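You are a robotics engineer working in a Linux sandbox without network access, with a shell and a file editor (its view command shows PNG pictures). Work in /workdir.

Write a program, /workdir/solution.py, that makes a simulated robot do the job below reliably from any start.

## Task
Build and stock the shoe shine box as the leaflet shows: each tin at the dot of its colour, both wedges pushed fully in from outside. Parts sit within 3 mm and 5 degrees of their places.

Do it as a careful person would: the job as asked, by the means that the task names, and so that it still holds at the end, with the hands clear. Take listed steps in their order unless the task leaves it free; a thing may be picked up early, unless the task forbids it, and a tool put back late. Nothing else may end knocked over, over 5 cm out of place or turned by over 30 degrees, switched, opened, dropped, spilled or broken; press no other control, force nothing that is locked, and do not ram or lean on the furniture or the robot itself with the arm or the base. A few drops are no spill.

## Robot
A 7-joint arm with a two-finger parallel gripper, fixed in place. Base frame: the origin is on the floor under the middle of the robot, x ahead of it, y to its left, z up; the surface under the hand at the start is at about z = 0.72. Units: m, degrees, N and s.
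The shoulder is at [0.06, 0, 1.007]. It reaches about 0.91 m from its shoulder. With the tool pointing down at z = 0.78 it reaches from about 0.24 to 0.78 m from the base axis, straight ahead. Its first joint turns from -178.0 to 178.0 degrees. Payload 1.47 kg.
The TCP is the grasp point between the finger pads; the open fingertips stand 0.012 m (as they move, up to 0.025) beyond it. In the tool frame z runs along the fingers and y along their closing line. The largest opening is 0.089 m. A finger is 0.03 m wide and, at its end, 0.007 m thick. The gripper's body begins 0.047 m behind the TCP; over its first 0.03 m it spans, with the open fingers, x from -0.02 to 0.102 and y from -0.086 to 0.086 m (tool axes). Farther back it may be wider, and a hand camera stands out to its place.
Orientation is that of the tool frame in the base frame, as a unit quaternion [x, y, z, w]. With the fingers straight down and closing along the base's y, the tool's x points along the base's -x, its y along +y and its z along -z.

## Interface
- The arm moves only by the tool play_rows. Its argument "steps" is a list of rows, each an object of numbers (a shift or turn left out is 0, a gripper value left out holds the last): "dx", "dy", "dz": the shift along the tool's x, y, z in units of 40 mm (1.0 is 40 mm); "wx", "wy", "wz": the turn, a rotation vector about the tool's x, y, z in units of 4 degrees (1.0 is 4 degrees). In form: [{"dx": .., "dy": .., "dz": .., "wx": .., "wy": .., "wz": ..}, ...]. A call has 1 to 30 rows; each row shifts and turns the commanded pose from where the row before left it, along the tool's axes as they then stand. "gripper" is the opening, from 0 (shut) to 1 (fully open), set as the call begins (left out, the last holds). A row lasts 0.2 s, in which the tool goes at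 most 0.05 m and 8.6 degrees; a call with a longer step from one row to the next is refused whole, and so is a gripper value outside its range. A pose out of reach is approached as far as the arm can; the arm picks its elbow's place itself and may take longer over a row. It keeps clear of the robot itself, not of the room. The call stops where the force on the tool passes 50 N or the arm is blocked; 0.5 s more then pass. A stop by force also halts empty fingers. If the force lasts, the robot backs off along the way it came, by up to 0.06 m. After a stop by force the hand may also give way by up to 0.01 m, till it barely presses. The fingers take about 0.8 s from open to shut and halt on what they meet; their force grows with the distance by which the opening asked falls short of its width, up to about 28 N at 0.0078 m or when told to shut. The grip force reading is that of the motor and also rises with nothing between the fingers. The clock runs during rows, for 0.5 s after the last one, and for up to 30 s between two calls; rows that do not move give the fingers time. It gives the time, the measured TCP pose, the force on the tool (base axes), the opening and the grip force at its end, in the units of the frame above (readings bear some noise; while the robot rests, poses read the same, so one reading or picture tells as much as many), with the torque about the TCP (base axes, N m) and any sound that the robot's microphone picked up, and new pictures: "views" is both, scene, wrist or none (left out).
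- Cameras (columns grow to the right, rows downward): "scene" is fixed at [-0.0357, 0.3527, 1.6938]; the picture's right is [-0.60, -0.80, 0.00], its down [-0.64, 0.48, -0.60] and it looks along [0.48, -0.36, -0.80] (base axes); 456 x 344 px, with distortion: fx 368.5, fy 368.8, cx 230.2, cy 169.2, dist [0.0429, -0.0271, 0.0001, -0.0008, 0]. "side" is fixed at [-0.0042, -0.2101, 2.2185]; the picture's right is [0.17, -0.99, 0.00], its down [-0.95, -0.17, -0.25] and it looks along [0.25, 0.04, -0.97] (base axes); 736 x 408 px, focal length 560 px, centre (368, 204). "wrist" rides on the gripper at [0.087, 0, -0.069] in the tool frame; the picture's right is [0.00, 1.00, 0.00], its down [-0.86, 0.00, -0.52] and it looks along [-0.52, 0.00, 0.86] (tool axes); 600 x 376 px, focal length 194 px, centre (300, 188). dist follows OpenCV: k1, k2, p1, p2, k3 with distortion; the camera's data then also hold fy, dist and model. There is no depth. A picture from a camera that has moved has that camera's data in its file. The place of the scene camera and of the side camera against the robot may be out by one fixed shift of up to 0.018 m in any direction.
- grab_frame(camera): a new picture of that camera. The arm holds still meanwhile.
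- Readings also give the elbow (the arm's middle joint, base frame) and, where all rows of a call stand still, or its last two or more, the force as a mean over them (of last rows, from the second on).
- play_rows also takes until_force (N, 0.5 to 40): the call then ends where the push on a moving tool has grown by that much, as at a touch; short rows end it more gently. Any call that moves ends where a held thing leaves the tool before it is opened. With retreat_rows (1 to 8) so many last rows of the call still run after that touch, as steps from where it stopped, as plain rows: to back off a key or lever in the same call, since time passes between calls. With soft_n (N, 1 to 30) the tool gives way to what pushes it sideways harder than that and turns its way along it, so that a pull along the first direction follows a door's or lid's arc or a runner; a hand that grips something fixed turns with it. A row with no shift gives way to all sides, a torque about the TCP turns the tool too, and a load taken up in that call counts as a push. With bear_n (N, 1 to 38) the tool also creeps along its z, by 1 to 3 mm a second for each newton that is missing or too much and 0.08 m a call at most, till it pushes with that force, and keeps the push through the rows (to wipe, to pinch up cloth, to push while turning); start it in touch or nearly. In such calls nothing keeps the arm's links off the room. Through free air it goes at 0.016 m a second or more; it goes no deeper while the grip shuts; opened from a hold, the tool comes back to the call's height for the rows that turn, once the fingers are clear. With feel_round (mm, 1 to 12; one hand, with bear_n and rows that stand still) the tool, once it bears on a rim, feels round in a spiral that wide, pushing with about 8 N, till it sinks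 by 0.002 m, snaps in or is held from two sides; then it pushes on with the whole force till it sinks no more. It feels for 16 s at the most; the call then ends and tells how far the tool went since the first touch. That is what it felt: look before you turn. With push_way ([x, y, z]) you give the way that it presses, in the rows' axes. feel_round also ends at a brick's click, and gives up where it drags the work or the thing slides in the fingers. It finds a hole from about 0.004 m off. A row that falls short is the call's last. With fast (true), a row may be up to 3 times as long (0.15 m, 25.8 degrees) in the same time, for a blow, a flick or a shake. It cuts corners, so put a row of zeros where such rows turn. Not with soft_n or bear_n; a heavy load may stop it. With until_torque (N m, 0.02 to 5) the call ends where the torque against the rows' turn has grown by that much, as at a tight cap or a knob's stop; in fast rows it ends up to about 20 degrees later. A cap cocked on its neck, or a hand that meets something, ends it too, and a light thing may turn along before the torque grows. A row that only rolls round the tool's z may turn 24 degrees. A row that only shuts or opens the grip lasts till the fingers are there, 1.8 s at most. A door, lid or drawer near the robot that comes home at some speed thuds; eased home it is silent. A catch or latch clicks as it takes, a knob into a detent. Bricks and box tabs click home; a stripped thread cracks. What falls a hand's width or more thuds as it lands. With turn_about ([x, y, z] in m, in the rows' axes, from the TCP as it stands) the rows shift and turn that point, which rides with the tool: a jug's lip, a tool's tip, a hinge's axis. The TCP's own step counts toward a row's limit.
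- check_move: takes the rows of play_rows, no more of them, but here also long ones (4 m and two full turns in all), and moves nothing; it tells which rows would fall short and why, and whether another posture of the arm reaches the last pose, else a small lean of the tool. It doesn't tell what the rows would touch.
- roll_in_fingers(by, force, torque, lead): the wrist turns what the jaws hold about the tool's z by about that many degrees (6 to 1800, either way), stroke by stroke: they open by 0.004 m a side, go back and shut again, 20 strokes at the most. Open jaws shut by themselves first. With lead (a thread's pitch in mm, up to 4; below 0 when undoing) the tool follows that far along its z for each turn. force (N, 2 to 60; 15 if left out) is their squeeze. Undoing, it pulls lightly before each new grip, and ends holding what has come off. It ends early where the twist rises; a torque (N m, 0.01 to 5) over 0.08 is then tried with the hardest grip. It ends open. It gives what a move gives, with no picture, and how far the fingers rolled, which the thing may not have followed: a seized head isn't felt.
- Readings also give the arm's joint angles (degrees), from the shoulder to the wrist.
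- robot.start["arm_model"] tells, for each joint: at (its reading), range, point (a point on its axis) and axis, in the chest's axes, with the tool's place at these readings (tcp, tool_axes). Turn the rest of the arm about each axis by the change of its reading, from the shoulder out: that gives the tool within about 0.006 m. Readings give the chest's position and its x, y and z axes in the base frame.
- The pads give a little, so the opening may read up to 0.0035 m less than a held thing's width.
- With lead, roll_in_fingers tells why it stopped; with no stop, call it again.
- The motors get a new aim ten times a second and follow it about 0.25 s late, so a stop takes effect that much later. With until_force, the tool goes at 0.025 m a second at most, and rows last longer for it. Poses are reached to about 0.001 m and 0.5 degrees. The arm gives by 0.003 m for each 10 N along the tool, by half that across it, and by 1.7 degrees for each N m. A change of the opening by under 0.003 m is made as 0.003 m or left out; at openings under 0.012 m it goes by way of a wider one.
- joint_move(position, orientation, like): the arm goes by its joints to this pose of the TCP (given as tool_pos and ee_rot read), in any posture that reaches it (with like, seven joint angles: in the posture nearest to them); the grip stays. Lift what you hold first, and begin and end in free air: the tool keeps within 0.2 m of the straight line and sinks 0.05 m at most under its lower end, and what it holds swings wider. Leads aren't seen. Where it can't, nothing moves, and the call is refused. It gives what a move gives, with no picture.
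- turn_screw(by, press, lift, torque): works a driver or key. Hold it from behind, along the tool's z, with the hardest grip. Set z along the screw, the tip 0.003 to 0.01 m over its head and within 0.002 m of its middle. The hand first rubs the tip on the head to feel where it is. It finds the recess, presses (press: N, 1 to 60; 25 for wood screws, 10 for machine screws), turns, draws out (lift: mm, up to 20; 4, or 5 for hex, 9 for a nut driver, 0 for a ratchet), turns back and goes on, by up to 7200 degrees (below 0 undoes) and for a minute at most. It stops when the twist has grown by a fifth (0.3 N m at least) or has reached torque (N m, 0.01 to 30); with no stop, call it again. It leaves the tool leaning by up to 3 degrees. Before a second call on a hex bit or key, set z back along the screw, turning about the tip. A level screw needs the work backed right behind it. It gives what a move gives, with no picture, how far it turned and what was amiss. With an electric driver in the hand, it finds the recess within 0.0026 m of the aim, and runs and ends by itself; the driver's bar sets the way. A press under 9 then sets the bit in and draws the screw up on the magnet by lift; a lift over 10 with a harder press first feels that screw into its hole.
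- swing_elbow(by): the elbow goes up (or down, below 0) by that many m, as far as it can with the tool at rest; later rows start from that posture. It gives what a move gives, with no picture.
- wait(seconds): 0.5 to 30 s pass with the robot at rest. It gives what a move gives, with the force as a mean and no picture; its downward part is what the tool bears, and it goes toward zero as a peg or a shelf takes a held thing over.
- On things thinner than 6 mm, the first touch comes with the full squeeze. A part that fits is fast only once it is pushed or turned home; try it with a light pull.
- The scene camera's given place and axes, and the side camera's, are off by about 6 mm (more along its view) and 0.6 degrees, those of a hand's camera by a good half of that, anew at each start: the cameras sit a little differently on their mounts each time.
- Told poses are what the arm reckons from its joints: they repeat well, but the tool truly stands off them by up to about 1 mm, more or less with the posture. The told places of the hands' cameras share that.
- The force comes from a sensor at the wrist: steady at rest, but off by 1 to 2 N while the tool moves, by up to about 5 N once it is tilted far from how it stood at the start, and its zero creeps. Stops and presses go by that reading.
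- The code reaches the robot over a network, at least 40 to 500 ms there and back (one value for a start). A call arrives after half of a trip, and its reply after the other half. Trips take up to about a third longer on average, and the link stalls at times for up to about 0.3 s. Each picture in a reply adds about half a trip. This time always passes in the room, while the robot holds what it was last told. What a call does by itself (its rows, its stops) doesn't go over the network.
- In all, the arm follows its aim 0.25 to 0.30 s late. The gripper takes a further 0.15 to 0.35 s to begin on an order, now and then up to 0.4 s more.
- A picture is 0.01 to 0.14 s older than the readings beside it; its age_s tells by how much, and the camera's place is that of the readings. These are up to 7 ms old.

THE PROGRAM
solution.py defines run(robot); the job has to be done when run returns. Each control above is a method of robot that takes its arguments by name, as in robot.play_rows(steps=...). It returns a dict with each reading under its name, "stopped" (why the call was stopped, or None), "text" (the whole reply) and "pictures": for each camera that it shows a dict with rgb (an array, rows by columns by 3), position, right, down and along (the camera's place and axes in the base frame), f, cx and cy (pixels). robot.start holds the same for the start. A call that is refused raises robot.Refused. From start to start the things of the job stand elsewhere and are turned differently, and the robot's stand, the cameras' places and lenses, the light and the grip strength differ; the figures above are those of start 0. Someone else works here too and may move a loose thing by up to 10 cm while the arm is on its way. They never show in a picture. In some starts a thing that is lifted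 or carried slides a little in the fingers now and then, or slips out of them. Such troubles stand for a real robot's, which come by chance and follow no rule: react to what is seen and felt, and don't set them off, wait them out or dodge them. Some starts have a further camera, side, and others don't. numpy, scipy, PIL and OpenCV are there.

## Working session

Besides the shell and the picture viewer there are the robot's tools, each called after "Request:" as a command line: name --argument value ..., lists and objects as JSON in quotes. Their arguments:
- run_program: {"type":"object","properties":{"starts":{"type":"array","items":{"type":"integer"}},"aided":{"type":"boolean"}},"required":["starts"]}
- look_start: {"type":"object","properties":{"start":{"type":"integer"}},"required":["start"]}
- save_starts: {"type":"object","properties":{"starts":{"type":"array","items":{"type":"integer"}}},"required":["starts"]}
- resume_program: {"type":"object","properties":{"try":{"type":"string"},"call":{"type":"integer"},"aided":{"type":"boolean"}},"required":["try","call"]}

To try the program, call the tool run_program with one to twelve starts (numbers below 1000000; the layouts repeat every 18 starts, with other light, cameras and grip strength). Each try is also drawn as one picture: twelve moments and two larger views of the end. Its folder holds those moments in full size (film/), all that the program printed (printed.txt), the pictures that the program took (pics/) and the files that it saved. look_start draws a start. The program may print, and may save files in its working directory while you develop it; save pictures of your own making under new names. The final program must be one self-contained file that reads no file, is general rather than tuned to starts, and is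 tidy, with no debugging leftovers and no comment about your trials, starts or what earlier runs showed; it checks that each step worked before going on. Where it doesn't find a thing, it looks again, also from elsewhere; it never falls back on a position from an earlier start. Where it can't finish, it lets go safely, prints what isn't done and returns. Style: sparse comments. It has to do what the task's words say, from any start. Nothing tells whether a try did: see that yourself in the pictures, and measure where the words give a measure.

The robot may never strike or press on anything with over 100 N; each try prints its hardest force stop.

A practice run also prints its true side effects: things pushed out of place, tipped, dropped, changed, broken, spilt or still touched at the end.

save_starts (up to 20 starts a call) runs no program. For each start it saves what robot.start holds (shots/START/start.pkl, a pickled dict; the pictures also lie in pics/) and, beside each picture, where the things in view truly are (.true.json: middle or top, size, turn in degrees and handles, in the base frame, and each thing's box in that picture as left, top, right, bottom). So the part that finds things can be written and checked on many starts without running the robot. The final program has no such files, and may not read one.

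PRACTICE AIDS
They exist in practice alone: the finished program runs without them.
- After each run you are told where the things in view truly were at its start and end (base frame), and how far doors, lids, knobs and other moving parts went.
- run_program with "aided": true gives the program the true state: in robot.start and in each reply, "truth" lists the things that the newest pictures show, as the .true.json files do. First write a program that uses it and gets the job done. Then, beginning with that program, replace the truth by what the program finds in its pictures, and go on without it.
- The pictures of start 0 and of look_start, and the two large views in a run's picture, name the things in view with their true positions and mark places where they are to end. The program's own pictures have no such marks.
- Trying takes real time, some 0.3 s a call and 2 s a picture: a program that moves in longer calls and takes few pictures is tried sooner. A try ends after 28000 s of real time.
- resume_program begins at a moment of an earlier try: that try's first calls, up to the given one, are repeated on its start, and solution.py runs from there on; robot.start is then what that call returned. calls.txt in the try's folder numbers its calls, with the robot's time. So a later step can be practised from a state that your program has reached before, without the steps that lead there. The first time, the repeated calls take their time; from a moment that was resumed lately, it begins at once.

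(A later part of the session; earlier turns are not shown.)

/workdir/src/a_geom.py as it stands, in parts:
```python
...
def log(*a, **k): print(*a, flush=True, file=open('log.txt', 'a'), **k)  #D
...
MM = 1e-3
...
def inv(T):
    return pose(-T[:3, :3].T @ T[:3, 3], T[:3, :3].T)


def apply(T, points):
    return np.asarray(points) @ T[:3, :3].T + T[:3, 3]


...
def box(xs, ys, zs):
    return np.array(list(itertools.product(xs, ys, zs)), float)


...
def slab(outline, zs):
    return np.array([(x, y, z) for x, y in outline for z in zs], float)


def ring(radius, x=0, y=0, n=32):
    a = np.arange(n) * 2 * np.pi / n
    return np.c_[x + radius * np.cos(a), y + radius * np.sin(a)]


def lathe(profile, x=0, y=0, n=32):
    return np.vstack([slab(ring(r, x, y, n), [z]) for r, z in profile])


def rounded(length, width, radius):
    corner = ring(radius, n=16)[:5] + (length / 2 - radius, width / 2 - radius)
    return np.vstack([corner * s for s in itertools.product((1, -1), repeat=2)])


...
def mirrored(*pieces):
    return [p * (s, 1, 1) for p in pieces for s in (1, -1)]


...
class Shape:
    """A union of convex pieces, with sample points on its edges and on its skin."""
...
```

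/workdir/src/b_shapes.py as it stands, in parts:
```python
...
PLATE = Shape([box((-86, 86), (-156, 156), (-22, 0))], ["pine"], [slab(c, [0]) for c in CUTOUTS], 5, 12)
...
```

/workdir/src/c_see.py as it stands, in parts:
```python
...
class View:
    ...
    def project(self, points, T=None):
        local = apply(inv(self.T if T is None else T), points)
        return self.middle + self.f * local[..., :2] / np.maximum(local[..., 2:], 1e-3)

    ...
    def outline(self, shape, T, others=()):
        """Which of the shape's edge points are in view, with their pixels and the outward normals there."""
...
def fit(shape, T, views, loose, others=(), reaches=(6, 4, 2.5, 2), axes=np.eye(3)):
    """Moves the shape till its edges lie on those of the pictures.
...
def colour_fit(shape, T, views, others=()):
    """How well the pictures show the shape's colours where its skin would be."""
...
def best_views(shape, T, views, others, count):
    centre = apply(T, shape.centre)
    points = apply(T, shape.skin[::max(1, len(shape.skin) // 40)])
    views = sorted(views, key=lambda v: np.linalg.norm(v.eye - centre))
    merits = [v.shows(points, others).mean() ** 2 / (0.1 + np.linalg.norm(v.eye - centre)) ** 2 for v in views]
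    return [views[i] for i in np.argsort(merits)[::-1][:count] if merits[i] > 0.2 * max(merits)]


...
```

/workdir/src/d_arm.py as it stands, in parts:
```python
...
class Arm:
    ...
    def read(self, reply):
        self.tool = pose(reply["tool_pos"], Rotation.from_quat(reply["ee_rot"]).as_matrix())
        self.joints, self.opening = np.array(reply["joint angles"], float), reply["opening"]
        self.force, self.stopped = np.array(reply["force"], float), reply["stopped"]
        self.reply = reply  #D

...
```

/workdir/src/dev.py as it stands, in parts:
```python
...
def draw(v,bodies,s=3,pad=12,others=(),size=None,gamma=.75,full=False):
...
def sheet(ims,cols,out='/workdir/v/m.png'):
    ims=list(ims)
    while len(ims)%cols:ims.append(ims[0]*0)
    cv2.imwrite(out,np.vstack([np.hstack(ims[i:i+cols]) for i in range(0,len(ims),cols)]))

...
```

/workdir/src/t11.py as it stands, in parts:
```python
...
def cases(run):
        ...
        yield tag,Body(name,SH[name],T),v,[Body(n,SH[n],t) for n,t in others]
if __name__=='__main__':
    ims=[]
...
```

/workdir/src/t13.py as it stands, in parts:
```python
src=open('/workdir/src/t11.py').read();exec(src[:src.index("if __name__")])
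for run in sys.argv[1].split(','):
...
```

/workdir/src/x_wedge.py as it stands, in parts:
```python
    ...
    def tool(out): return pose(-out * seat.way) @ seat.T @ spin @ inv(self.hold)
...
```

```bash
cd /workdir; ls runs/016_start60 | head -20; ls runs/016_start60/film | head -30; head -c 600 runs/016_start60/printed.txt; awk '/take top bar/{c++} c>=1' runs/016_start60/log.txt | grep -E "take|TROUBLE|sought|aside|lies|plan" | cut -c1-170 | uniq | head -50
```

```text
calls.txt
dump.pkl
film
film.png
log.txt
pics
printed.txt
solution.py
states.txt
00_0s.png
01_41s.png
02_95s.png
03_138s.png
04_174s.png
05_243s.png
06_304s.png
07_423s.png
08_522s.png
09_716s.png
10_837s.png
11_936s.png
Trying again: the top bar slipped out of the fingers.
Trying again: the wedge slipped out of the fingers.
Trying again: no grip gets the wedge to its place.
Trying again: no grip gets the wedge to its place.
Trying again: no grip gets the wedge to its place.
Trying again: no grip gets the wedge to its place.
Trying again: no grip gets the wedge to its place.
Trying again: no grip gets the wedge to its place.
Stopped: no grip gets the wedge to its place. Not fitted: wedge, wedge, footrest.
take top bar grip (-0.0 0.0 20.6 180.0 -0.0 0.0) tilt 0 t 658.8
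TROUBLE the top bar slipped out of the fingers 677.6 371 stopped in row 4: the held thing left the tool; the commanded pose is now the measured one [0.  0.1 0.3]
sought top bar 0.78 (145.9 1.0 -14.1 0.9 1.0 89.4)
aside top bar inf 0.7485921815087601 2
take top bar grip (-0.0 0.0 20.6 0.0 180.0 0.0) tilt 1 t 687.9
  lies 0.84 (-0.6 0.9 -0.1 -1.3 0.1 -0.1)
plan slat [0, 1] 3.08 effort 0 2
take slat grip (56.0 0.0 45.8 180.0 -0.0 0.0) tilt 0 t 723.9
plan slat [0, 1] 3.91 effort 0 2
take slat grip (68.0 0.0 45.8 0.0 180.0 0.0) tilt 0 t 768.7
plan top bar [0, 1] 2.72 effort 0 2
take top bar grip (-0.0 0.0 20.6 0.0 180.0 0.0) tilt 0 t 816.0
plan wedge [0, 1] 4.66 effort 0 2
take wedge grip (-26.0 0.0 28.0 180.0 -0.0 0.0) tilt 1 t 874.0
TROUBLE the wedge slipped out of the fingers 900.1 494 the held thing left the tool; the commanded pose is now the measured one [-1.1  2.2  0.9]
sought wedge 0.71 (110.6 -98.4 -15.9 -26.3 -120.7 115.8)
TROUBLE no grip gets the wedge to its place 910.6 502 None [-0.4  0.5  0.1]
TROUBLE no grip gets the wedge to its place 915.9 504 None [-0.2  0.7  0.1]
TROUBLE no grip gets the wedge to its place 919.2 506 None [-0.1  0.6  0.4]
TROUBLE no grip gets the wedge to its place 922.5 508 None [-0.2  0.5  0.4]
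TROUBLE no grip gets the wedge to its place 926.0 510 None [-0.1  0.6  0.3]
TROUBLE no grip gets the wedge to its place 929.2 512 None [0.  0.6 0.3]
TROUBLE no grip gets the wedge to its place 932.4 514 None [-0.1  0.4  0.4]
```

View /workdir/runs/016_start63/film.png

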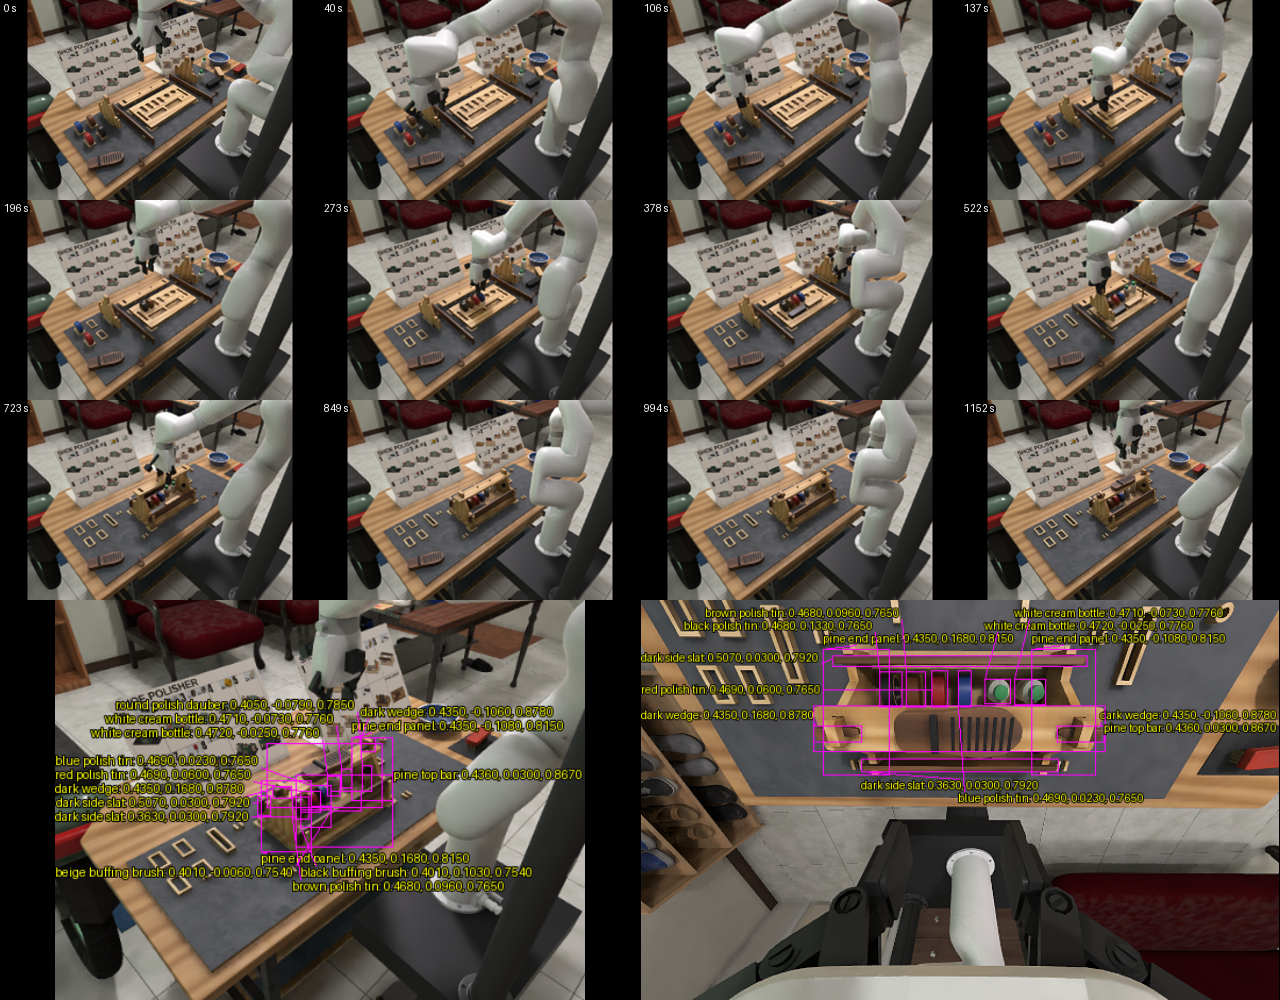

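```bash
cd /workdir; for s in 57 62 70; do echo "== $s"; awk '/take wedge/{c++} c>=1' runs/016_start$s/log.txt | grep -E "touch|shove|review (wedge|foot)|TROUBLE" | cut -c1-150; done; echo; for d in runs/016_*; do echo -n "$d pecks per insertion: "; awk '/^take/{n=$2" "$3} /peck/{c++} /review/{if(c>1)printf "%s:%d; ",n,c; c=0}' $d/log.txt; echo; done; grep -h "recheck" runs/016_*/log.txt | cut -c1-60 | sort | uniq -c | sort -k3 | head -40
```

```text
== 57
  touch 0.6335480441675978
  shove [ 3.43 -0.13  0.2 ] False [-0.42  0.42 -0.6 ]
  review wedge 1 0.83 (-0.1 0.3 -0.1 -0.0 0.0 -0.1) 0.84 (-0.1 0.2 -0.5 -0.1 0.5 -0.3)
  touch 0.12612340421325197
  shove [ 3.54 -0.28  0.  ] False [-0.5  -0.49 -0.3 ]
  review wedge 1 0.8 (-0.4 -0.3 0.1 -0.0 0.0 -0.1) 0.86 (-1.3 -0.3 -1.3 0.1 -0.5 -0.2)
  review wedge 1 0.74 (-0.7 0.1 0.4 -0.0 0.0 -0.1) 0.84 (-2.2 -0.3 -1.1 0.0 -0.9 -0.2)
  review wedge 1 0.81 (-0.3 -0.1 0.1 -0.0 -0.0 0.1) 0.83 (-1.4 0.3 -1.5 -0.2 -0.8 0.1)
  review footrest 1 0.73 (0.5 0.7 0.8 -0.1 0.3 0.1) 0.74 (-0.1 0.7 1.6 -0.3 0.8 0.1)
  review wedge 1 0.76 (-0.7 0.5 0.3 0.0 0.0 -0.0) 0.85 (-2.2 0.2 -1.3 0.2 -0.7 -0.3)
  review wedge 1 0.8 (-0.2 -0.5 -0.0 -0.0 -0.0 0.0) 0.82 (-0.4 -0.7 -0.2 -0.9 -0.3 0.4)
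== 62
TROUBLE the wedge slipped out of the fingers 602.0 369 stopped in row 3: the held thing left the tool; the commanded pose is now the measured one [-0.
  touch 0.050412568081581455
  shove [3.96 0.45 0.09] False [-1.13 -0.43  0.2 ]
  review wedge 1 0.71 (-0.1 -0.3 -0.1 -0.0 0.0 0.1) 0.74 (-0.2 -0.3 -0.5 -0.5 0.7 0.5)
  touch -0.28949324464178083
  shove [3.54 0.19 0.1 ] False [ 0.21  0.5  -0.1 ]
  review wedge 1 0.67 (-0.2 -0.2 -0.1 0.0 -0.0 0.0) 0.77 (-1.5 -0.0 1.9 0.5 -1.4 0.2)
  review wedge 1 0.82 (-0.5 -0.2 0.3 0.0 0.0 0.0) 0.9 (-1.9 -0.5 -1.3 0.6 -0.7 0.2)
  review wedge 1 0.78 (-0.6 -0.4 0.2 -0.0 -0.0 0.1) 0.86 (-1.9 -0.1 -1.3 -0.5 -0.6 0.3)
  review footrest 1 0.87 (0.0 0.4 0.8 0.0 -0.2 -0.2) 0.88 (0.1 0.5 1.1 0.2 -0.3 -0.3)
  review wedge 1 0.84 (-0.4 -0.2 0.3 -0.0 -0.0 -0.0) 0.91 (-1.8 -0.6 -1.4 -0.1 -0.8 -0.0)
  review wedge 1 0.79 (-0.5 -0.4 0.2 0.0 -0.0 0.1) 0.83 (-1.7 -0.1 -1.4 -0.1 -0.6 0.2)
== 70
  touch 0.3278787809528616
  shove [3.94 0.4  0.1 ] False [-0.3  0.3  1.3]
  review wedge 1 0.74 (-0.1 0.3 -0.1 -0.0 -0.0 -0.0) 0.75 (-0.1 0.2 -0.2 -0.4 -0.0 -0.1)
  touch 0.27821597959920563
  shove [ 3.65 -0.37  0.3 ] False [-1.3  0.6  1. ]
  review wedge 1 0.82 (-0.3 -0.1 0.1 -0.0 0.0 -0.1) 0.87 (-0.9 -0.1 -1.1 -0.3 -0.4 -0.1)
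  review wedge 1 0.72 (-0.6 0.0 0.4 -0.0 0.0 -0.1) 0.83 (-2.2 -0.3 -1.2 0.0 -0.9 -0.2)
  review wedge 1 0.79 (-0.3 0.1 0.2 0.0 -0.0 0.1) 0.82 (-1.5 0.5 -1.3 0.1 -0.6 0.2)
  review footrest 1 0.77 (0.1 -0.1 0.6 -0.1 0.2 -0.1) 0.79 (-0.4 -0.2 1.1 -0.2 0.4 -0.1)
  review wedge 1 0.68 (-0.5 0.0 0.3 0.0 0.0 -0.0) 0.79 (-2.0 -0.2 -1.3 0.6 -0.8 -0.5)
  review wedge 1 0.79 (-0.2 0.1 0.1 0.0 -0.0 0.0) 0.81 (-1.4 0.6 -1.5 0.2 -0.7 0.1)

runs/016_start57 pecks per insertion: black brush:9; top bar:4; 
runs/016_start58 pecks per insertion: black brush:9; beige brush:20; dauber grip:5; beige brush:3; top bar:6; 
runs/016_start60 pecks per insertion: top bar:4; 
runs/016_start62 pecks per insertion: black brush:3; top bar:4; 
runs/016_start63 pecks per insertion: top bar:4; 
runs/016_start66 pecks per insertion: 
runs/016_start69 pecks per insertion: top bar:6; 
runs/016_start70 pecks per insertion: blue tin:2; top bar:6; 
      1   recheck red brush 0.16 (2.2 -4.1 0.2 0.2 0.1 -0.1)
      1   recheck red brush 0.25 (0.0 -2.8 0.2 0.4 0.4 0.4)
```

```bash
cd /workdir; for s in 57 69 70; do echo "== $s"; awk '/^take/{p=($2=="top")} p' runs/016_start$s/log.txt | grep -E "take|peck|gauge|anchor|review" | tail -12 | cut -c1-130; done; echo "== 58"; awk '/^take/{p=($3=="brush")} p' runs/016_start58/log.txt | grep -vE "^state|confirm" | cut -c1-130 | head -56
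```

```text
== 57
take top bar grip (-0.0 0.0 20.6 0.0 180.0 0.0) tilt 0 t 528.5
  gauge [0.67 0.51 0.21 0.13 0.1 ] (-0.3 -0.0 -0.1 -0.0 -0.2 0.1) 
take top bar grip (-0.0 0.0 20.6 0.0 180.0 0.0) tilt 0 t 635.5
  gauge [0.75 0.53 0.28 0.13 0.12] (-0.4 -0.1 -0.2 -0.0 -0.1 -0.0) 
  anchor 0.0 (0.0 0.0 0.0 0.0 0.0 0.0)
  gauge [0.78 0.56 0.27 0.12 0.08] (-0.1 0.0 -0.1 -0.0 -0.0 0.0) 
  anchor 0.0 (0.0 0.0 0.0 0.0 0.0 0.0)
  peck [ 0.5   0.07 35.96] 
  peck [ 0.5  -0.93 35.86] 
  peck [ 0.1   0.37 33.76]  push [ 0.7   0.57 20.86]
  peck [-0.7   0.57 19.36]  push [-0.9  -0.13 -0.54]
  review top bar 1 0.83 (0.0 0.4 -0.2 -0.0 0.0 0.0) 0.83 (0.2 0.4 -0.4 -0.2 -0.0 0.0)
== 69
take top bar grip (4.6 0.0 24.0 178.5 0.0 -23.5) tilt 11 t 598.4
  gauge [0.8  0.59 0.31 0.11 0.14] (-0.2 -0.2 -0.0 0.0 0.0 -0.0) 
  anchor 0.0 (0.0 0.0 0.0 0.0 0.0 0.0)
  gauge [0.82 0.82 0.31 0.13 0.14] (-0.1 -0.0 0.0 0.0 -0.0 0.0) 
  anchor 0.0 (0.0 0.0 0.0 0.0 0.0 0.0)
  peck [ 0.7  -0.14 35.72] 
  peck [ 0.8  -0.54 35.82] 
  peck [ 0.7   0.46 35.92] 
  peck [-0.3  -0.44 35.92] 
  peck [ 1.7  -1.24 35.72] 
  peck [-0.3   0.66 33.62]  push [ 0.5   0.66 -0.08]
  review top bar 1 0.81 (0.5 -0.3 -0.0 -0.0 0.0 -0.1) 0.82 (0.6 -0.3 0.1 -0.2 0.0 -0.1)
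== 70
take top bar grip (-0.0 0.0 20.6 0.0 180.0 0.0) tilt 0 t 866.4
  gauge [0.78 0.73 0.37 0.24 0.15] (-0.1 0.4 0.4 -0.0 -0.1 0.0) 
  anchor 0.0 (0.0 0.0 0.0 0.0 0.0 0.0)
  gauge [0.78 0.69 0.32 0.22 0.14] (-0.1 0.0 0.1 -0.0 0.0 -0.0) 
  anchor 0.0 (0.0 0.0 0.0 0.0 0.0 0.0)
  peck [ 0.34  0.47 35.75] 
  peck [ 0.24  0.47 35.85] 
  peck [-0.36 -0.73 20.65]  push [ 0.24 -0.33 18.45]
  peck [ 0.84 -0.73 19.45]  push [ 1.14 -0.63 19.05]
  peck [ 0.64  1.67 17.65]  push [ 0.34  1.97 17.65]
  peck [ 0.24 -1.23 -0.35]  push [ 0.14 -1.43 -0.45]
  review top bar 1 0.81 (-0.7 0.2 -0.0 0.0 0.0 -0.0) 0.83 (-1.0 0.2 -0.2 -0.1 0.0 -0.0)
== 58
take black brush grip (-0.0 0.0 42.5 180.0 -0.0 0.0) tilt 1 t 228.0
  gauge [0.57 0.46 0.23 0.14 0.18] (-0.2 -0.2 0.1 -0.0 0.2 0.0) 
  anchor 0.74 (0.3 0.0 0.1 -0.0 -0.0 0.0)
  gauge [0.6  0.49 0.18 0.14 0.15] (-0.2 -0.2 0.2 -0.0 0.2 -0.0) 
  anchor 0.67 (-0.6 -0.4 -0.1 0.0 -0.0 -0.0)
  peck [-0.14  0.27 14.01] 
  peck [-0.04  1.37 14.51] 
  peck [-0.44 -0.23 14.41] 
  peck [ 1.26  0.27 14.31] 
  peck [-1.14  0.87 14.31] 
  peck [ 0.96 -0.93 14.41] 
  peck [ 0.26  1.37 14.31] 
  peck [-1.34  0.37 14.31] 
  peck [ 2.16 -1.03  0.31]  push [ 2.56 -1.93 -0.09]
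  review black brush 1 0.81 (-0.6 0.0 -0.1 -0.0 -0.1 0.3) 0.85 (-1.4 -0.2 -1.2 -0.3 0.1 0.8)
plan beige brush [0, 1] 4.44 effort 0 2
take beige brush grip (6.0 0.0 42.5 0.0 180.0 0.0) tilt 16 t 296.1
  recheck red brush 0.25 (0.0 -2.8 0.2 0.4 0.4 0.4)
  gauge [0.29 0.26 0.25 0.19 0.16] (-0.0 -0.3 -0.2 -0.0 -0.0 -0.0) 
  anchor 0.92 (0.5 0.3 -0.2 0.0 0.0 -0.0)
  gauge [0.33 0.22 0.14 0.1  0.14] (-0.0 -0.1 -0.4 -0.0 0.0 -0.0) 
  anchor 0.88 (0.4 0.0 -0.2 0.0 0.0 -0.0)
  peck [0.08 0.33 9.73]  push [-0.02  0.13  9.63]
  peck [ 0.08 -0.67  9.73]  push [ 0.08 -0.77  9.73]
  peck [-0.02  0.43  9.83]  push [-0.22  0.33  9.73]
  peck [-1.12  0.13  9.73]  push [-1.12  0.13  9.73]
  peck [ 1.08 -0.67  9.93]  push [ 0.88 -0.77  9.93]
  peck [-1.22  1.63  9.73]  push [-1.42  1.43  9.73]
  peck [-0.22 -0.87  9.73]  push [-0.32 -0.97  9.73]
  peck [1.18 0.33 9.93]  push [1.18 0.33 9.93]
  peck [-2.12  1.53  9.83]  push [-2.22  1.43  9.83]
  peck [ 1.08 -1.97  9.93]  push [ 0.98 -2.07  9.93]
  peck [-0.02  2.03 10.03]  push [0.18 1.83 9.83]
  peck [-1.92  0.03  9.73]  push [-1.92 -0.57  9.53]
  peck [ 2.58 -1.37  9.93]  push [ 2.58 -1.37  9.93]
  peck [-1.82  2.53  9.73]  push [-1.82  2.53  9.73]
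  peck [ 0.08 -1.77  9.93]  push [ 0.08 -2.07  9.93]
  peck [ 1.48  0.93 10.03]  push [1.58 0.83 9.93]
  peck [-2.32  0.83  9.43]  push [-2.42  0.73  9.33]
  peck [ 2.48 -2.57  9.83]  push [ 2.48 -2.67  9.83]
  peck [-1.12  2.73 10.03]  push [-1.02  2.73  9.93]
  peck [-1.02 -1.47  4.23]  push [-1.12 -1.07  3.53]
  review beige brush 1 0.57 (-0.4 1.0 -0.4 -0.1 0.1 0.3) 0.79 (-1.7 1.4 -0.1 -0.5 3.2 0.7)
plan bottle [0, 1] 2.91 effort 0 2
take beige brush grip (-0.0 0.0 42.5 0.0 180.0 0.0) tilt 8 t 584.4
  gauge [0.6  0.35 0.28 0.23 0.23] (-0.3 -0.4 -0.5 -0.0 -0.1 -0.0) 
  anchor 0.9 (0.3 -0.5 -0.1 0.0 -0.0 -0.1)
  gauge [0.73 0.48 0.27 0.19 0.11] (-0.1 -0.0 -0.0 -0.0 -0.1 0.0) 
  anchor 0.82 (0.4 0.1 -0.2 0.0 0.0 -0.0)
  peck [ 0.04 -0.33 16.2 ] 
  peck [ 0.04 -0.73 16.1 ] 
  peck [0.04 0.77 1.9 ]  push [-0.26  0.77  1.6 ]
  review beige brush 1 0.88 (-0.0 0.6 -0.2 -0.1 -0.0 0.1) 0.88 (0.4 0.4 -0.9 -0.4 -0.4 0.1)
  review black brush 1 0.76 (0.5 -0.2 0.2 0.0 -0.1 0.0) 0.85 (-2.1 -1.7 5.5 0.8 1.4 0.6)
  review beige brush 1 0.71 (-0.9 0.5 0.1 -0.0 0.0 -0.2) 0.8 (-1.1 1.6 7.2 -0.3 0.1 -0.3)
  review bottle 1 0.96 (0.5 -0.4 -0.1 -0.2 -0.0 0.0) 0.97 (0.4 -0.9 -0.3 -0.7 0.0 -0.0)
```

```bash
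cd /workdir; export OMP_NUM_THREADS=1 OPENBLAS_NUM_THREADS=1; cat > src/t14.py <<'EOF'
src=open('/workdir/src/t11.py').read();exec(src[:src.index("if __name__")])
ims=[]
c=[x for x in cases('016_start58') if x[0]=='gauge' and x[1].name=='beige brush']
for tag,b,v,o in c[:2]:ims.append(draw(v,[b],s=2,others=o,size=(600,376),full=True))
c=[x for x in cases('016_start57') if x[0]=='gauge' and x[1].name=='top bar']
for tag,b,v,o in c[1:3]:
    P=o[0];print(len(v.outline(PLATE,P.T,o[1:]+[b])[0]),colour_fit(PLATE,P.T,[v],o[1:]+[b]),len(best_views(PLATE,P.T,[v],o[1:]+[b],4)))
    ims.append(draw(v,[P]+[x for x in o if 'panel' in x.name],s=2,others=[x for x in o[1:] if 'panel' not in x.name]+[b],size=(600,376),full=True))
sheet(ims,2)
EOF
python src/t14.py
```

```text
0 0.0 0
0 0.0 0
```

View /workdir/v/m.png

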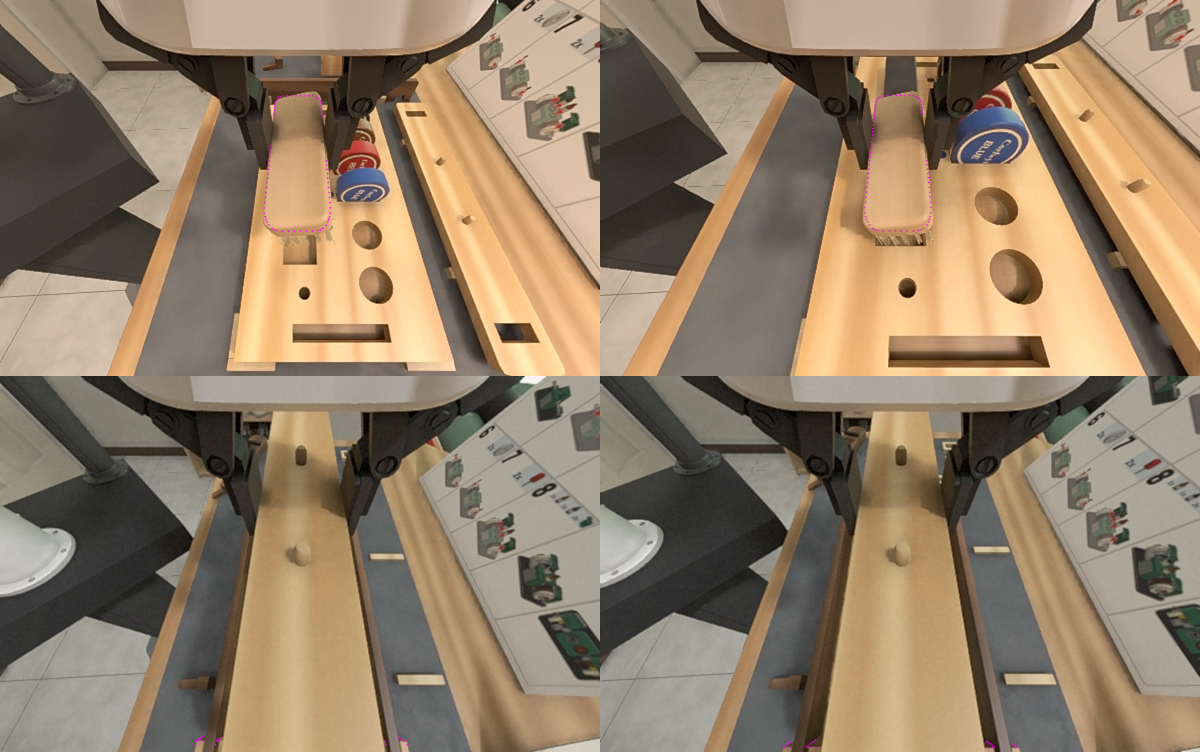

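```bash
cd /workdir; export OMP_NUM_THREADS=1 OPENBLAS_NUM_THREADS=1; cat > src/t16.py <<'EOF'
import re,glob,sys,numpy as np,collections
np.set_printoptions(precision=2,suppress=True,linewidth=200)
G=collections.defaultdict(list);K=collections.defaultdict(list);C=collections.defaultdict(list)
for d in sorted(sum([glob.glob('/workdir/runs/%s*'%a) for a in sys.argv[1:]],[])):
    name=None;per=[]
    for l in open(d+'/log.txt'):
        if l.startswith('calibrated'):cal=l.split('(')[-1].strip()
        if l.startswith('take'):name=l[5:l.index(' grip')];g=np.zeros(6);k=0;ng=0
        elif 'gauge' in l:
            ng+=1
            if ng<3 and 'SLID' not in l:g+=np.array(l[l.index('(')+1:l.index(')')].split(),float)
        elif 'peck' in l:k+=1
        elif 'review' in l and name:G[name].append(g);K[name].append(k);per.append(g[0]);name=None
    print(d[-7:],'mount',cal,'mean gauge x %.2f'%np.mean(per))
for n in G:print(n.ljust(12),np.mean(G[n],0)[:3],np.std(G[n],0)[:3],'pecks',K[n])
EOF
python src/t16.py 016; grep -h "take beige" -A8 runs/016_start58/log.txt | head -5; grep -n "gripper\|opening" runs/016_start58/calls.txt | head -3; sed -n 150,153p runs/016_start58/calls.txt | cut -c1-200
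```

```text
start57 mount 0.9 -2.8 -3.7 0.3 -0.1 -0.1) mean gauge x -0.23
start58 mount -1.3 1.4 -5.8 -0.1 0.0 0.1) mean gauge x -0.09
start60 mount -1.4 1.5 -2.1 0.2 0.1 0.0) mean gauge x -0.06
start62 mount 6.1 -0.8 7.8 0.5 -0.1 -0.1) mean gauge x -0.12
start63 mount 2.5 2.0 3.8 -0.3 -0.2 -0.1) mean gauge x -0.11
start66 mount 0.3 -2.2 -1.6 0.0 -0.1 -0.0) mean gauge x 0.14
start69 mount -0.5 -0.4 7.1 -0.1 0.1 -0.0) mean gauge x 0.05
start70 mount 0.8 -0.4 5.7 0.2 -0.2 -0.2) mean gauge x -0.05
black tin    [-0.11  0.01 -0.11] [0.09 0.12 0.27] pecks [1, 1, 1, 1, 1, 1, 1, 1]
brown tin    [-0.15  0.04 -0.18] [0.09 0.12 0.1 ] pecks [1, 1, 1, 1, 1, 1, 1, 1]
red tin      [-0.17  0.09 -0.14] [0.13 0.18 0.24] pecks [1, 1, 1, 1, 1, 1, 1, 1]
blue tin     [-0.31  0.26 -0.29] [0.06 0.2  0.18] pecks [1, 1, 1, 1, 1, 1, 1, 2]
black brush  [ 0.08 -0.01  0.06] [0.34 0.22 0.29] pecks [9, 9, 1, 3, 1, 1, 1, 1]
beige brush  [-0.21 -0.11  0.33] [0.21 0.21 0.62] pecks [1, 20, 3, 1, 1, 1, 1, 1, 1]
bottle       [0.02 0.03 0.01] [0.2  0.27 0.25] pecks [1, 1, 1, 1, 1, 1, 1, 1, 1, 1, 1, 1, 1, 1, 1, 1]
dauber       [-0.04 -0.01 -0.1 ] [0.41 0.31 0.46] pecks [1, 5, 1, 1, 1, 1, 1, 1]
end panel    [0.18 0.1  0.13] [0.2  0.26 0.2 ] pecks [1, 1, 1, 1, 1, 1, 1, 1, 1, 1, 1, 1, 1, 1, 1, 1]
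slat         [-0.03  0.03  0.13] [0.13 0.29 0.18] pecks [1, 1, 1, 1, 1, 1, 1, 1, 1, 1, 1, 1, 1, 1, 1, 1]
top bar      [-0.26 -0.03 -0.19] [0.24 0.25 0.31] pecks [4, 6, 4, 4, 4, 1, 6, 6]
wedge        [-0.05  0.03 -0.07] [0.23 0.22 0.38] pecks [0, 0, 0, 0, 0, 0, 0, 0, 0, 0, 0, 0, 0, 0]
footrest     [-0.01 -0.03 -0.1 ] [0.44 0.27 0.44] pecks [1, 1, 1, 1, 1, 1, 1]
take beige brush grip (6.0 0.0 42.5 0.0 180.0 0.0) tilt 16 t 296.1
  confirm 0.75 (1.9 -0.4 0.1 0.0 -0.0 0.2)
  recheck red brush 0.25 (0.0 -2.8 0.2 0.4 0.4 0.4)
  confirm 0.5 (0.6 0.3 -0.3 0.0 -0.0 -0.1)
  gauge [0.29 0.26 0.25 0.19 0.16] (-0.0 -0.3 -0.2 -0.0 -0.0 -0.0) 
150 245.0 s joint_move
151 247.1 s joint_move
152 248.4 s joint_move
153 248.4 s grab_frame
```

```bash
cd /workdir; export OMP_NUM_THREADS=1 OPENBLAS_NUM_THREADS=1; cat > src/t14.py <<'EOF'
src=open('/workdir/src/t11.py').read();exec(src[:src.index("if __name__")])
ims=[]
for run in ('016_start57','016_start70','016_start63'):
    c=[x for x in cases(run) if x[1].name=='top bar']
    for tag,b,v,o in c[-3:]:
        if tag=='gauge' and len(ims)%4==0 or tag=='seated':
            for x in (40,-40):
                p=v.project(apply(b.T,[(x*MM,0,.016)]))[0];im=draw(v,[b],s=8,others=o,full=True,gamma=1.2)[::-1,::-1]
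                ims.append(cv2.getRectSubPix(np.ascontiguousarray(im),(300,300),tuple(map(float,(p+.5)*8)))[::-1,::-1])
sheet(ims,4)
EOF
python src/t14.py
```

```text
(no output)
```

View /workdir/v/m.png

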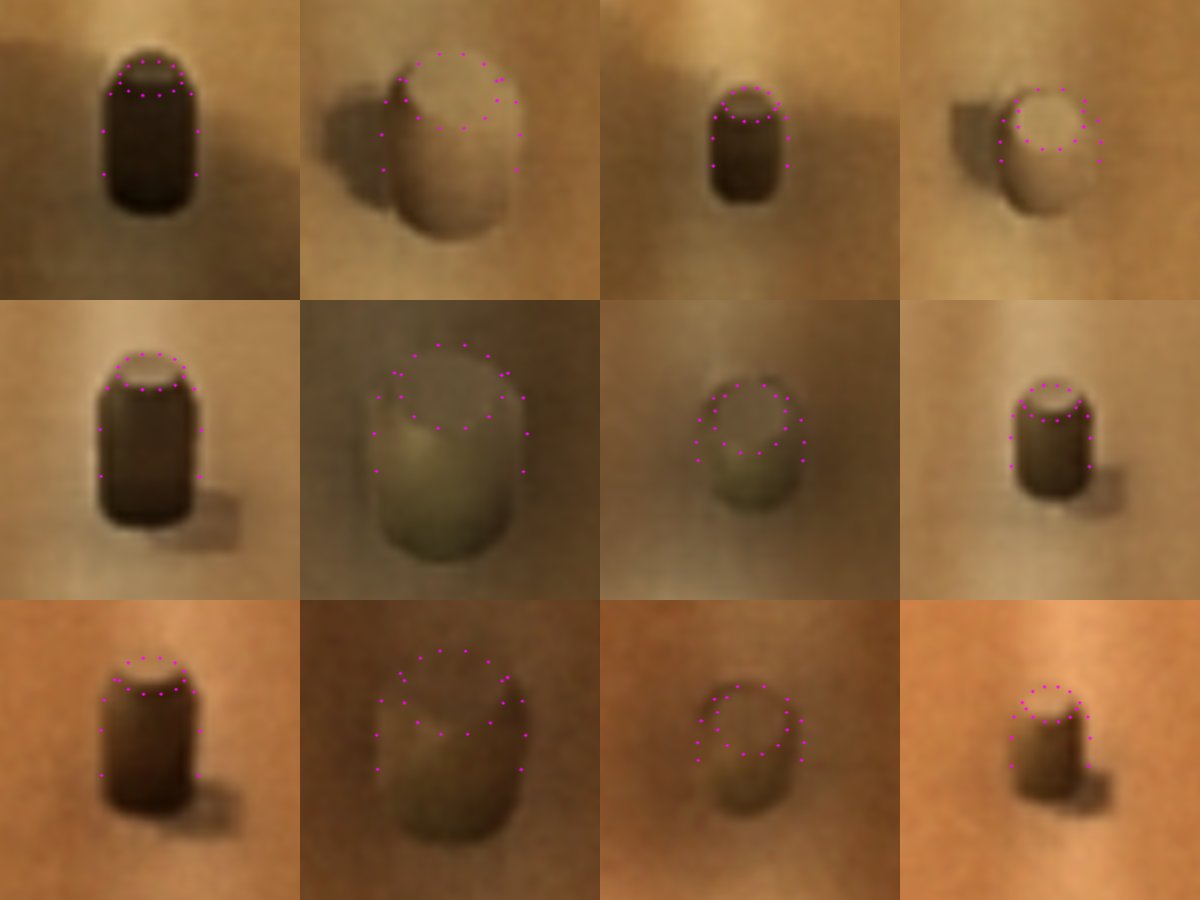

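```bash
cd /workdir; export OMP_NUM_THREADS=1 OPENBLAS_NUM_THREADS=1; cat > src/t14.py <<'EOF'
src=open('/workdir/src/t11.py').read();exec(src[:src.index("if __name__")])
def bar(h,r=4,marks=True,blur=()):
  return Shape([box((-131.4, 131.4), (-25, 25), (0, 12)),
             *mirrored(box((131.4, 144.6), (15.4, 25), (0, 12)), box((131.4, 144.6), (-25, -15.4), (0, 12)),
                       slab([(144.6, s * 25) for s in (1, -1)] + [p for p in rounded(330, 50, 6) if p[0] > 0], (0, 12)),
                       lathe([(r, 12), (r, h-2.5), (2.7, h)], x=40, n=12))], ["pine"] * 9, [slab(ring(r,x,n=16),[12]) for x in (40,-40)] if marks else [],spacing=4, grain=9,blurred=blur)
S=[bar(22,marks=False),bar(22),bar(22.5),bar(22,blur=(7,8))]
for run in (57,58,60,62,63,66,69,70):
    L=open(f'/workdir/runs/016_start{run}/log.txt').read().split('take top bar')[-1].split('review')[0]
    c=[x for x in cases(f'016_start{run}') if x[1].name=='top bar' and x[0]=='gauge']
    tag,b,v,o=c[-1];tool=v.hand.T
    P=np.array([l.split('[')[-1].split(']')[0].split() for l in L.split('\n') if 'peck' in l],float)
    print(run,len(P),'needed',-(P[-1]@tool[:3,:3])[:2].round(1),end=' | ')
    for s in S:
        T,q=fit(s,b.T,[v],(2,.3,.5,.15,.3,.15),o,(3,2.5,2),tool[:3,:3]);d=inv(tool)@T@inv(b.T)@tool;print('%.2f'%q,(d[:3,3]*1e3).round(1),end=' ')
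    print()
EOF
python src/t14.py
```

```text
57 4 needed [ 0.5 -0.7] | 0.77 [-0.2  0.   0. ] 0.74 [-0.2  0.   0.1] 0.82 [0.2 0.  0. ] 0.97 [ 0.4  0.  -0. ] 
58 6 needed [1.6 0.8] | 0.69 [-0.3 -0.   0.1] 0.69 [ 0.1 -0.   0.2] 0.76 [ 0.4 -0.   0.1] 0.90 [ 0.5 -0.   0.1] 
60 4 needed [ 0.5 -0.5] | 0.69 [-0.5 -0.  -0. ] 0.72 [-0.1 -0.  -0. ] 0.77 [ 0.1 -0.  -0. ] 0.89 [ 0.1 -0.  -0. ] 
62 4 needed [0.9 0. ] | 0.78 [-0.1 -0.   0. ] 0.75 [-0.1 -0.   0. ] 0.82 [ 0.3  0.  -0.1] 0.92 [ 0.5  0.  -0.1] 
63 4 needed [ 0.7 -0.4] | 0.68 [-0.2  0.  -0. ] 0.64 [-0.   0.   0.1] 0.74 [ 0.3  0.  -0. ] 0.91 [0.5 0.  0. ] 
66 1 needed [-0.1  0.6] | 0.75 [ 0.6 -0.1 -0.2] 0.77 [ 0.7 -0.1 -0.3] 0.83 [ 1.  -0.1 -0.4] 0.90 [ 0.  -0.1 -0.1] 
69 6 needed [0.1 0.8] | 0.83 [-0.5 -0.   0.2] 0.78 [-0.3 -0.   0.1] 0.85 [ 0.2 -0.  -0.1] 0.96 [ 0.4 -0.  -0.2] 
70 6 needed [ 1.4 -0.1] | 0.77 [-0.2  0.   0.1] 0.76 [0.1 0.  0. ] 0.86 [ 0.5  0.  -0.1] 0.96 [ 0.6  0.  -0.1] 
```

```bash
cd /workdir; for d in runs/014_* runs/016_*; do grep -n "slipped" $d/log.txt | while IFS=: read ln rest; do n=$(echo "$rest" | sed -E 's/.*fingers ([0-9.]+) ([0-9]+) .*/\2/'); echo -n "${d:5} $(echo $rest | cut -d' ' -f3-4): "; grep -E "^($((n-3))|$((n-2))|$((n-1))|$n) " $d/calls.txt | awk '{printf "%s %s, ",$2,$4}'; echo -n "$(echo $rest | grep -oE 'row [0-9]+')"; tail -n +$ln $d/log.txt | grep -m1 sought | cut -c7-; echo; done; done | grep .
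```

```text
014_start37 beige brush: 324.3 play_rows, 326.0 play_rows, 328.1 play_rows, 330.4 joint_move,  beige brush 0.810943381761897 (28.1 -136.5 0.0 -2.6 -4.1 137.9)
014_start43 bottle slipped: 310.9 play_rows, 312.3 play_rows, 313.8 play_rows, 315.7 play_rows, row 6 bottle 0.8918963016421921 (-90.3 -326.8 -21.9 -0.1 -0.1 2.7)
014_start43 top bar: 502.4 play_rows, 504.4 play_rows, 505.9 play_rows, 507.5 play_rows, row 5 top bar 0.8118296153667665 (146.8 1.0 -14.0 0.1 0.0 90.0)
014_start52 slat slipped: 773.0 play_rows, 774.7 play_rows, 776.4 play_rows, 778.0 play_rows, row 4 slat 0.8040204034449183 (6.5 200.3 -21.7 0.1 0.1 180.0)
016_start60 top bar: 672.6 play_rows, 674.5 play_rows, 676.1 play_rows, 677.6 play_rows, row 4 top bar 0.78 (145.9 1.0 -14.1 0.9 1.0 89.4)
016_start60 wedge slipped: 893.7 play_rows, 895.8 play_rows, 897.4 joint_move, 900.1 joint_move,  wedge 0.71 (110.6 -98.4 -15.9 -26.3 -120.7 115.8)
016_start62 top bar: 532.8 play_rows, 534.6 play_rows, 536.1 play_rows, 538.3 play_rows, row 6 top bar 0.84 (147.2 1.0 -14.1 -0.7 -0.6 89.7)
016_start62 wedge slipped: 597.5 play_rows, 600.0 joint_move, 600.1 grab_frame, 602.0 play_rows, row 3 wedge 0.77 (-159.7 -399.4 -22.3 0.2 -1.0 116.0)
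016_start63 wedge slipped: 858.7 play_rows, 860.7 play_rows, 863.0 joint_move, 864.8 joint_move,  wedge 0.75 (9.9 -278.7 -21.6 3.0 -2.0 129.1)
016_start63 footrest slipped: 1067.5 play_rows, 1069.6 play_rows, 1071.2 play_rows, 1073.2 play_rows, row 6 footrest 0.88 (-84.4 389.8 -21.2 0.6 -0.7 -112.3)
016_start63 footrest slipped: 1095.4 play_rows, 1097.3 play_rows, 1098.9 play_rows, 1100.6 play_rows, row 5 footrest 0.87 (-80.8 399.4 -20.9 0.2 0.4 -111.9)
```

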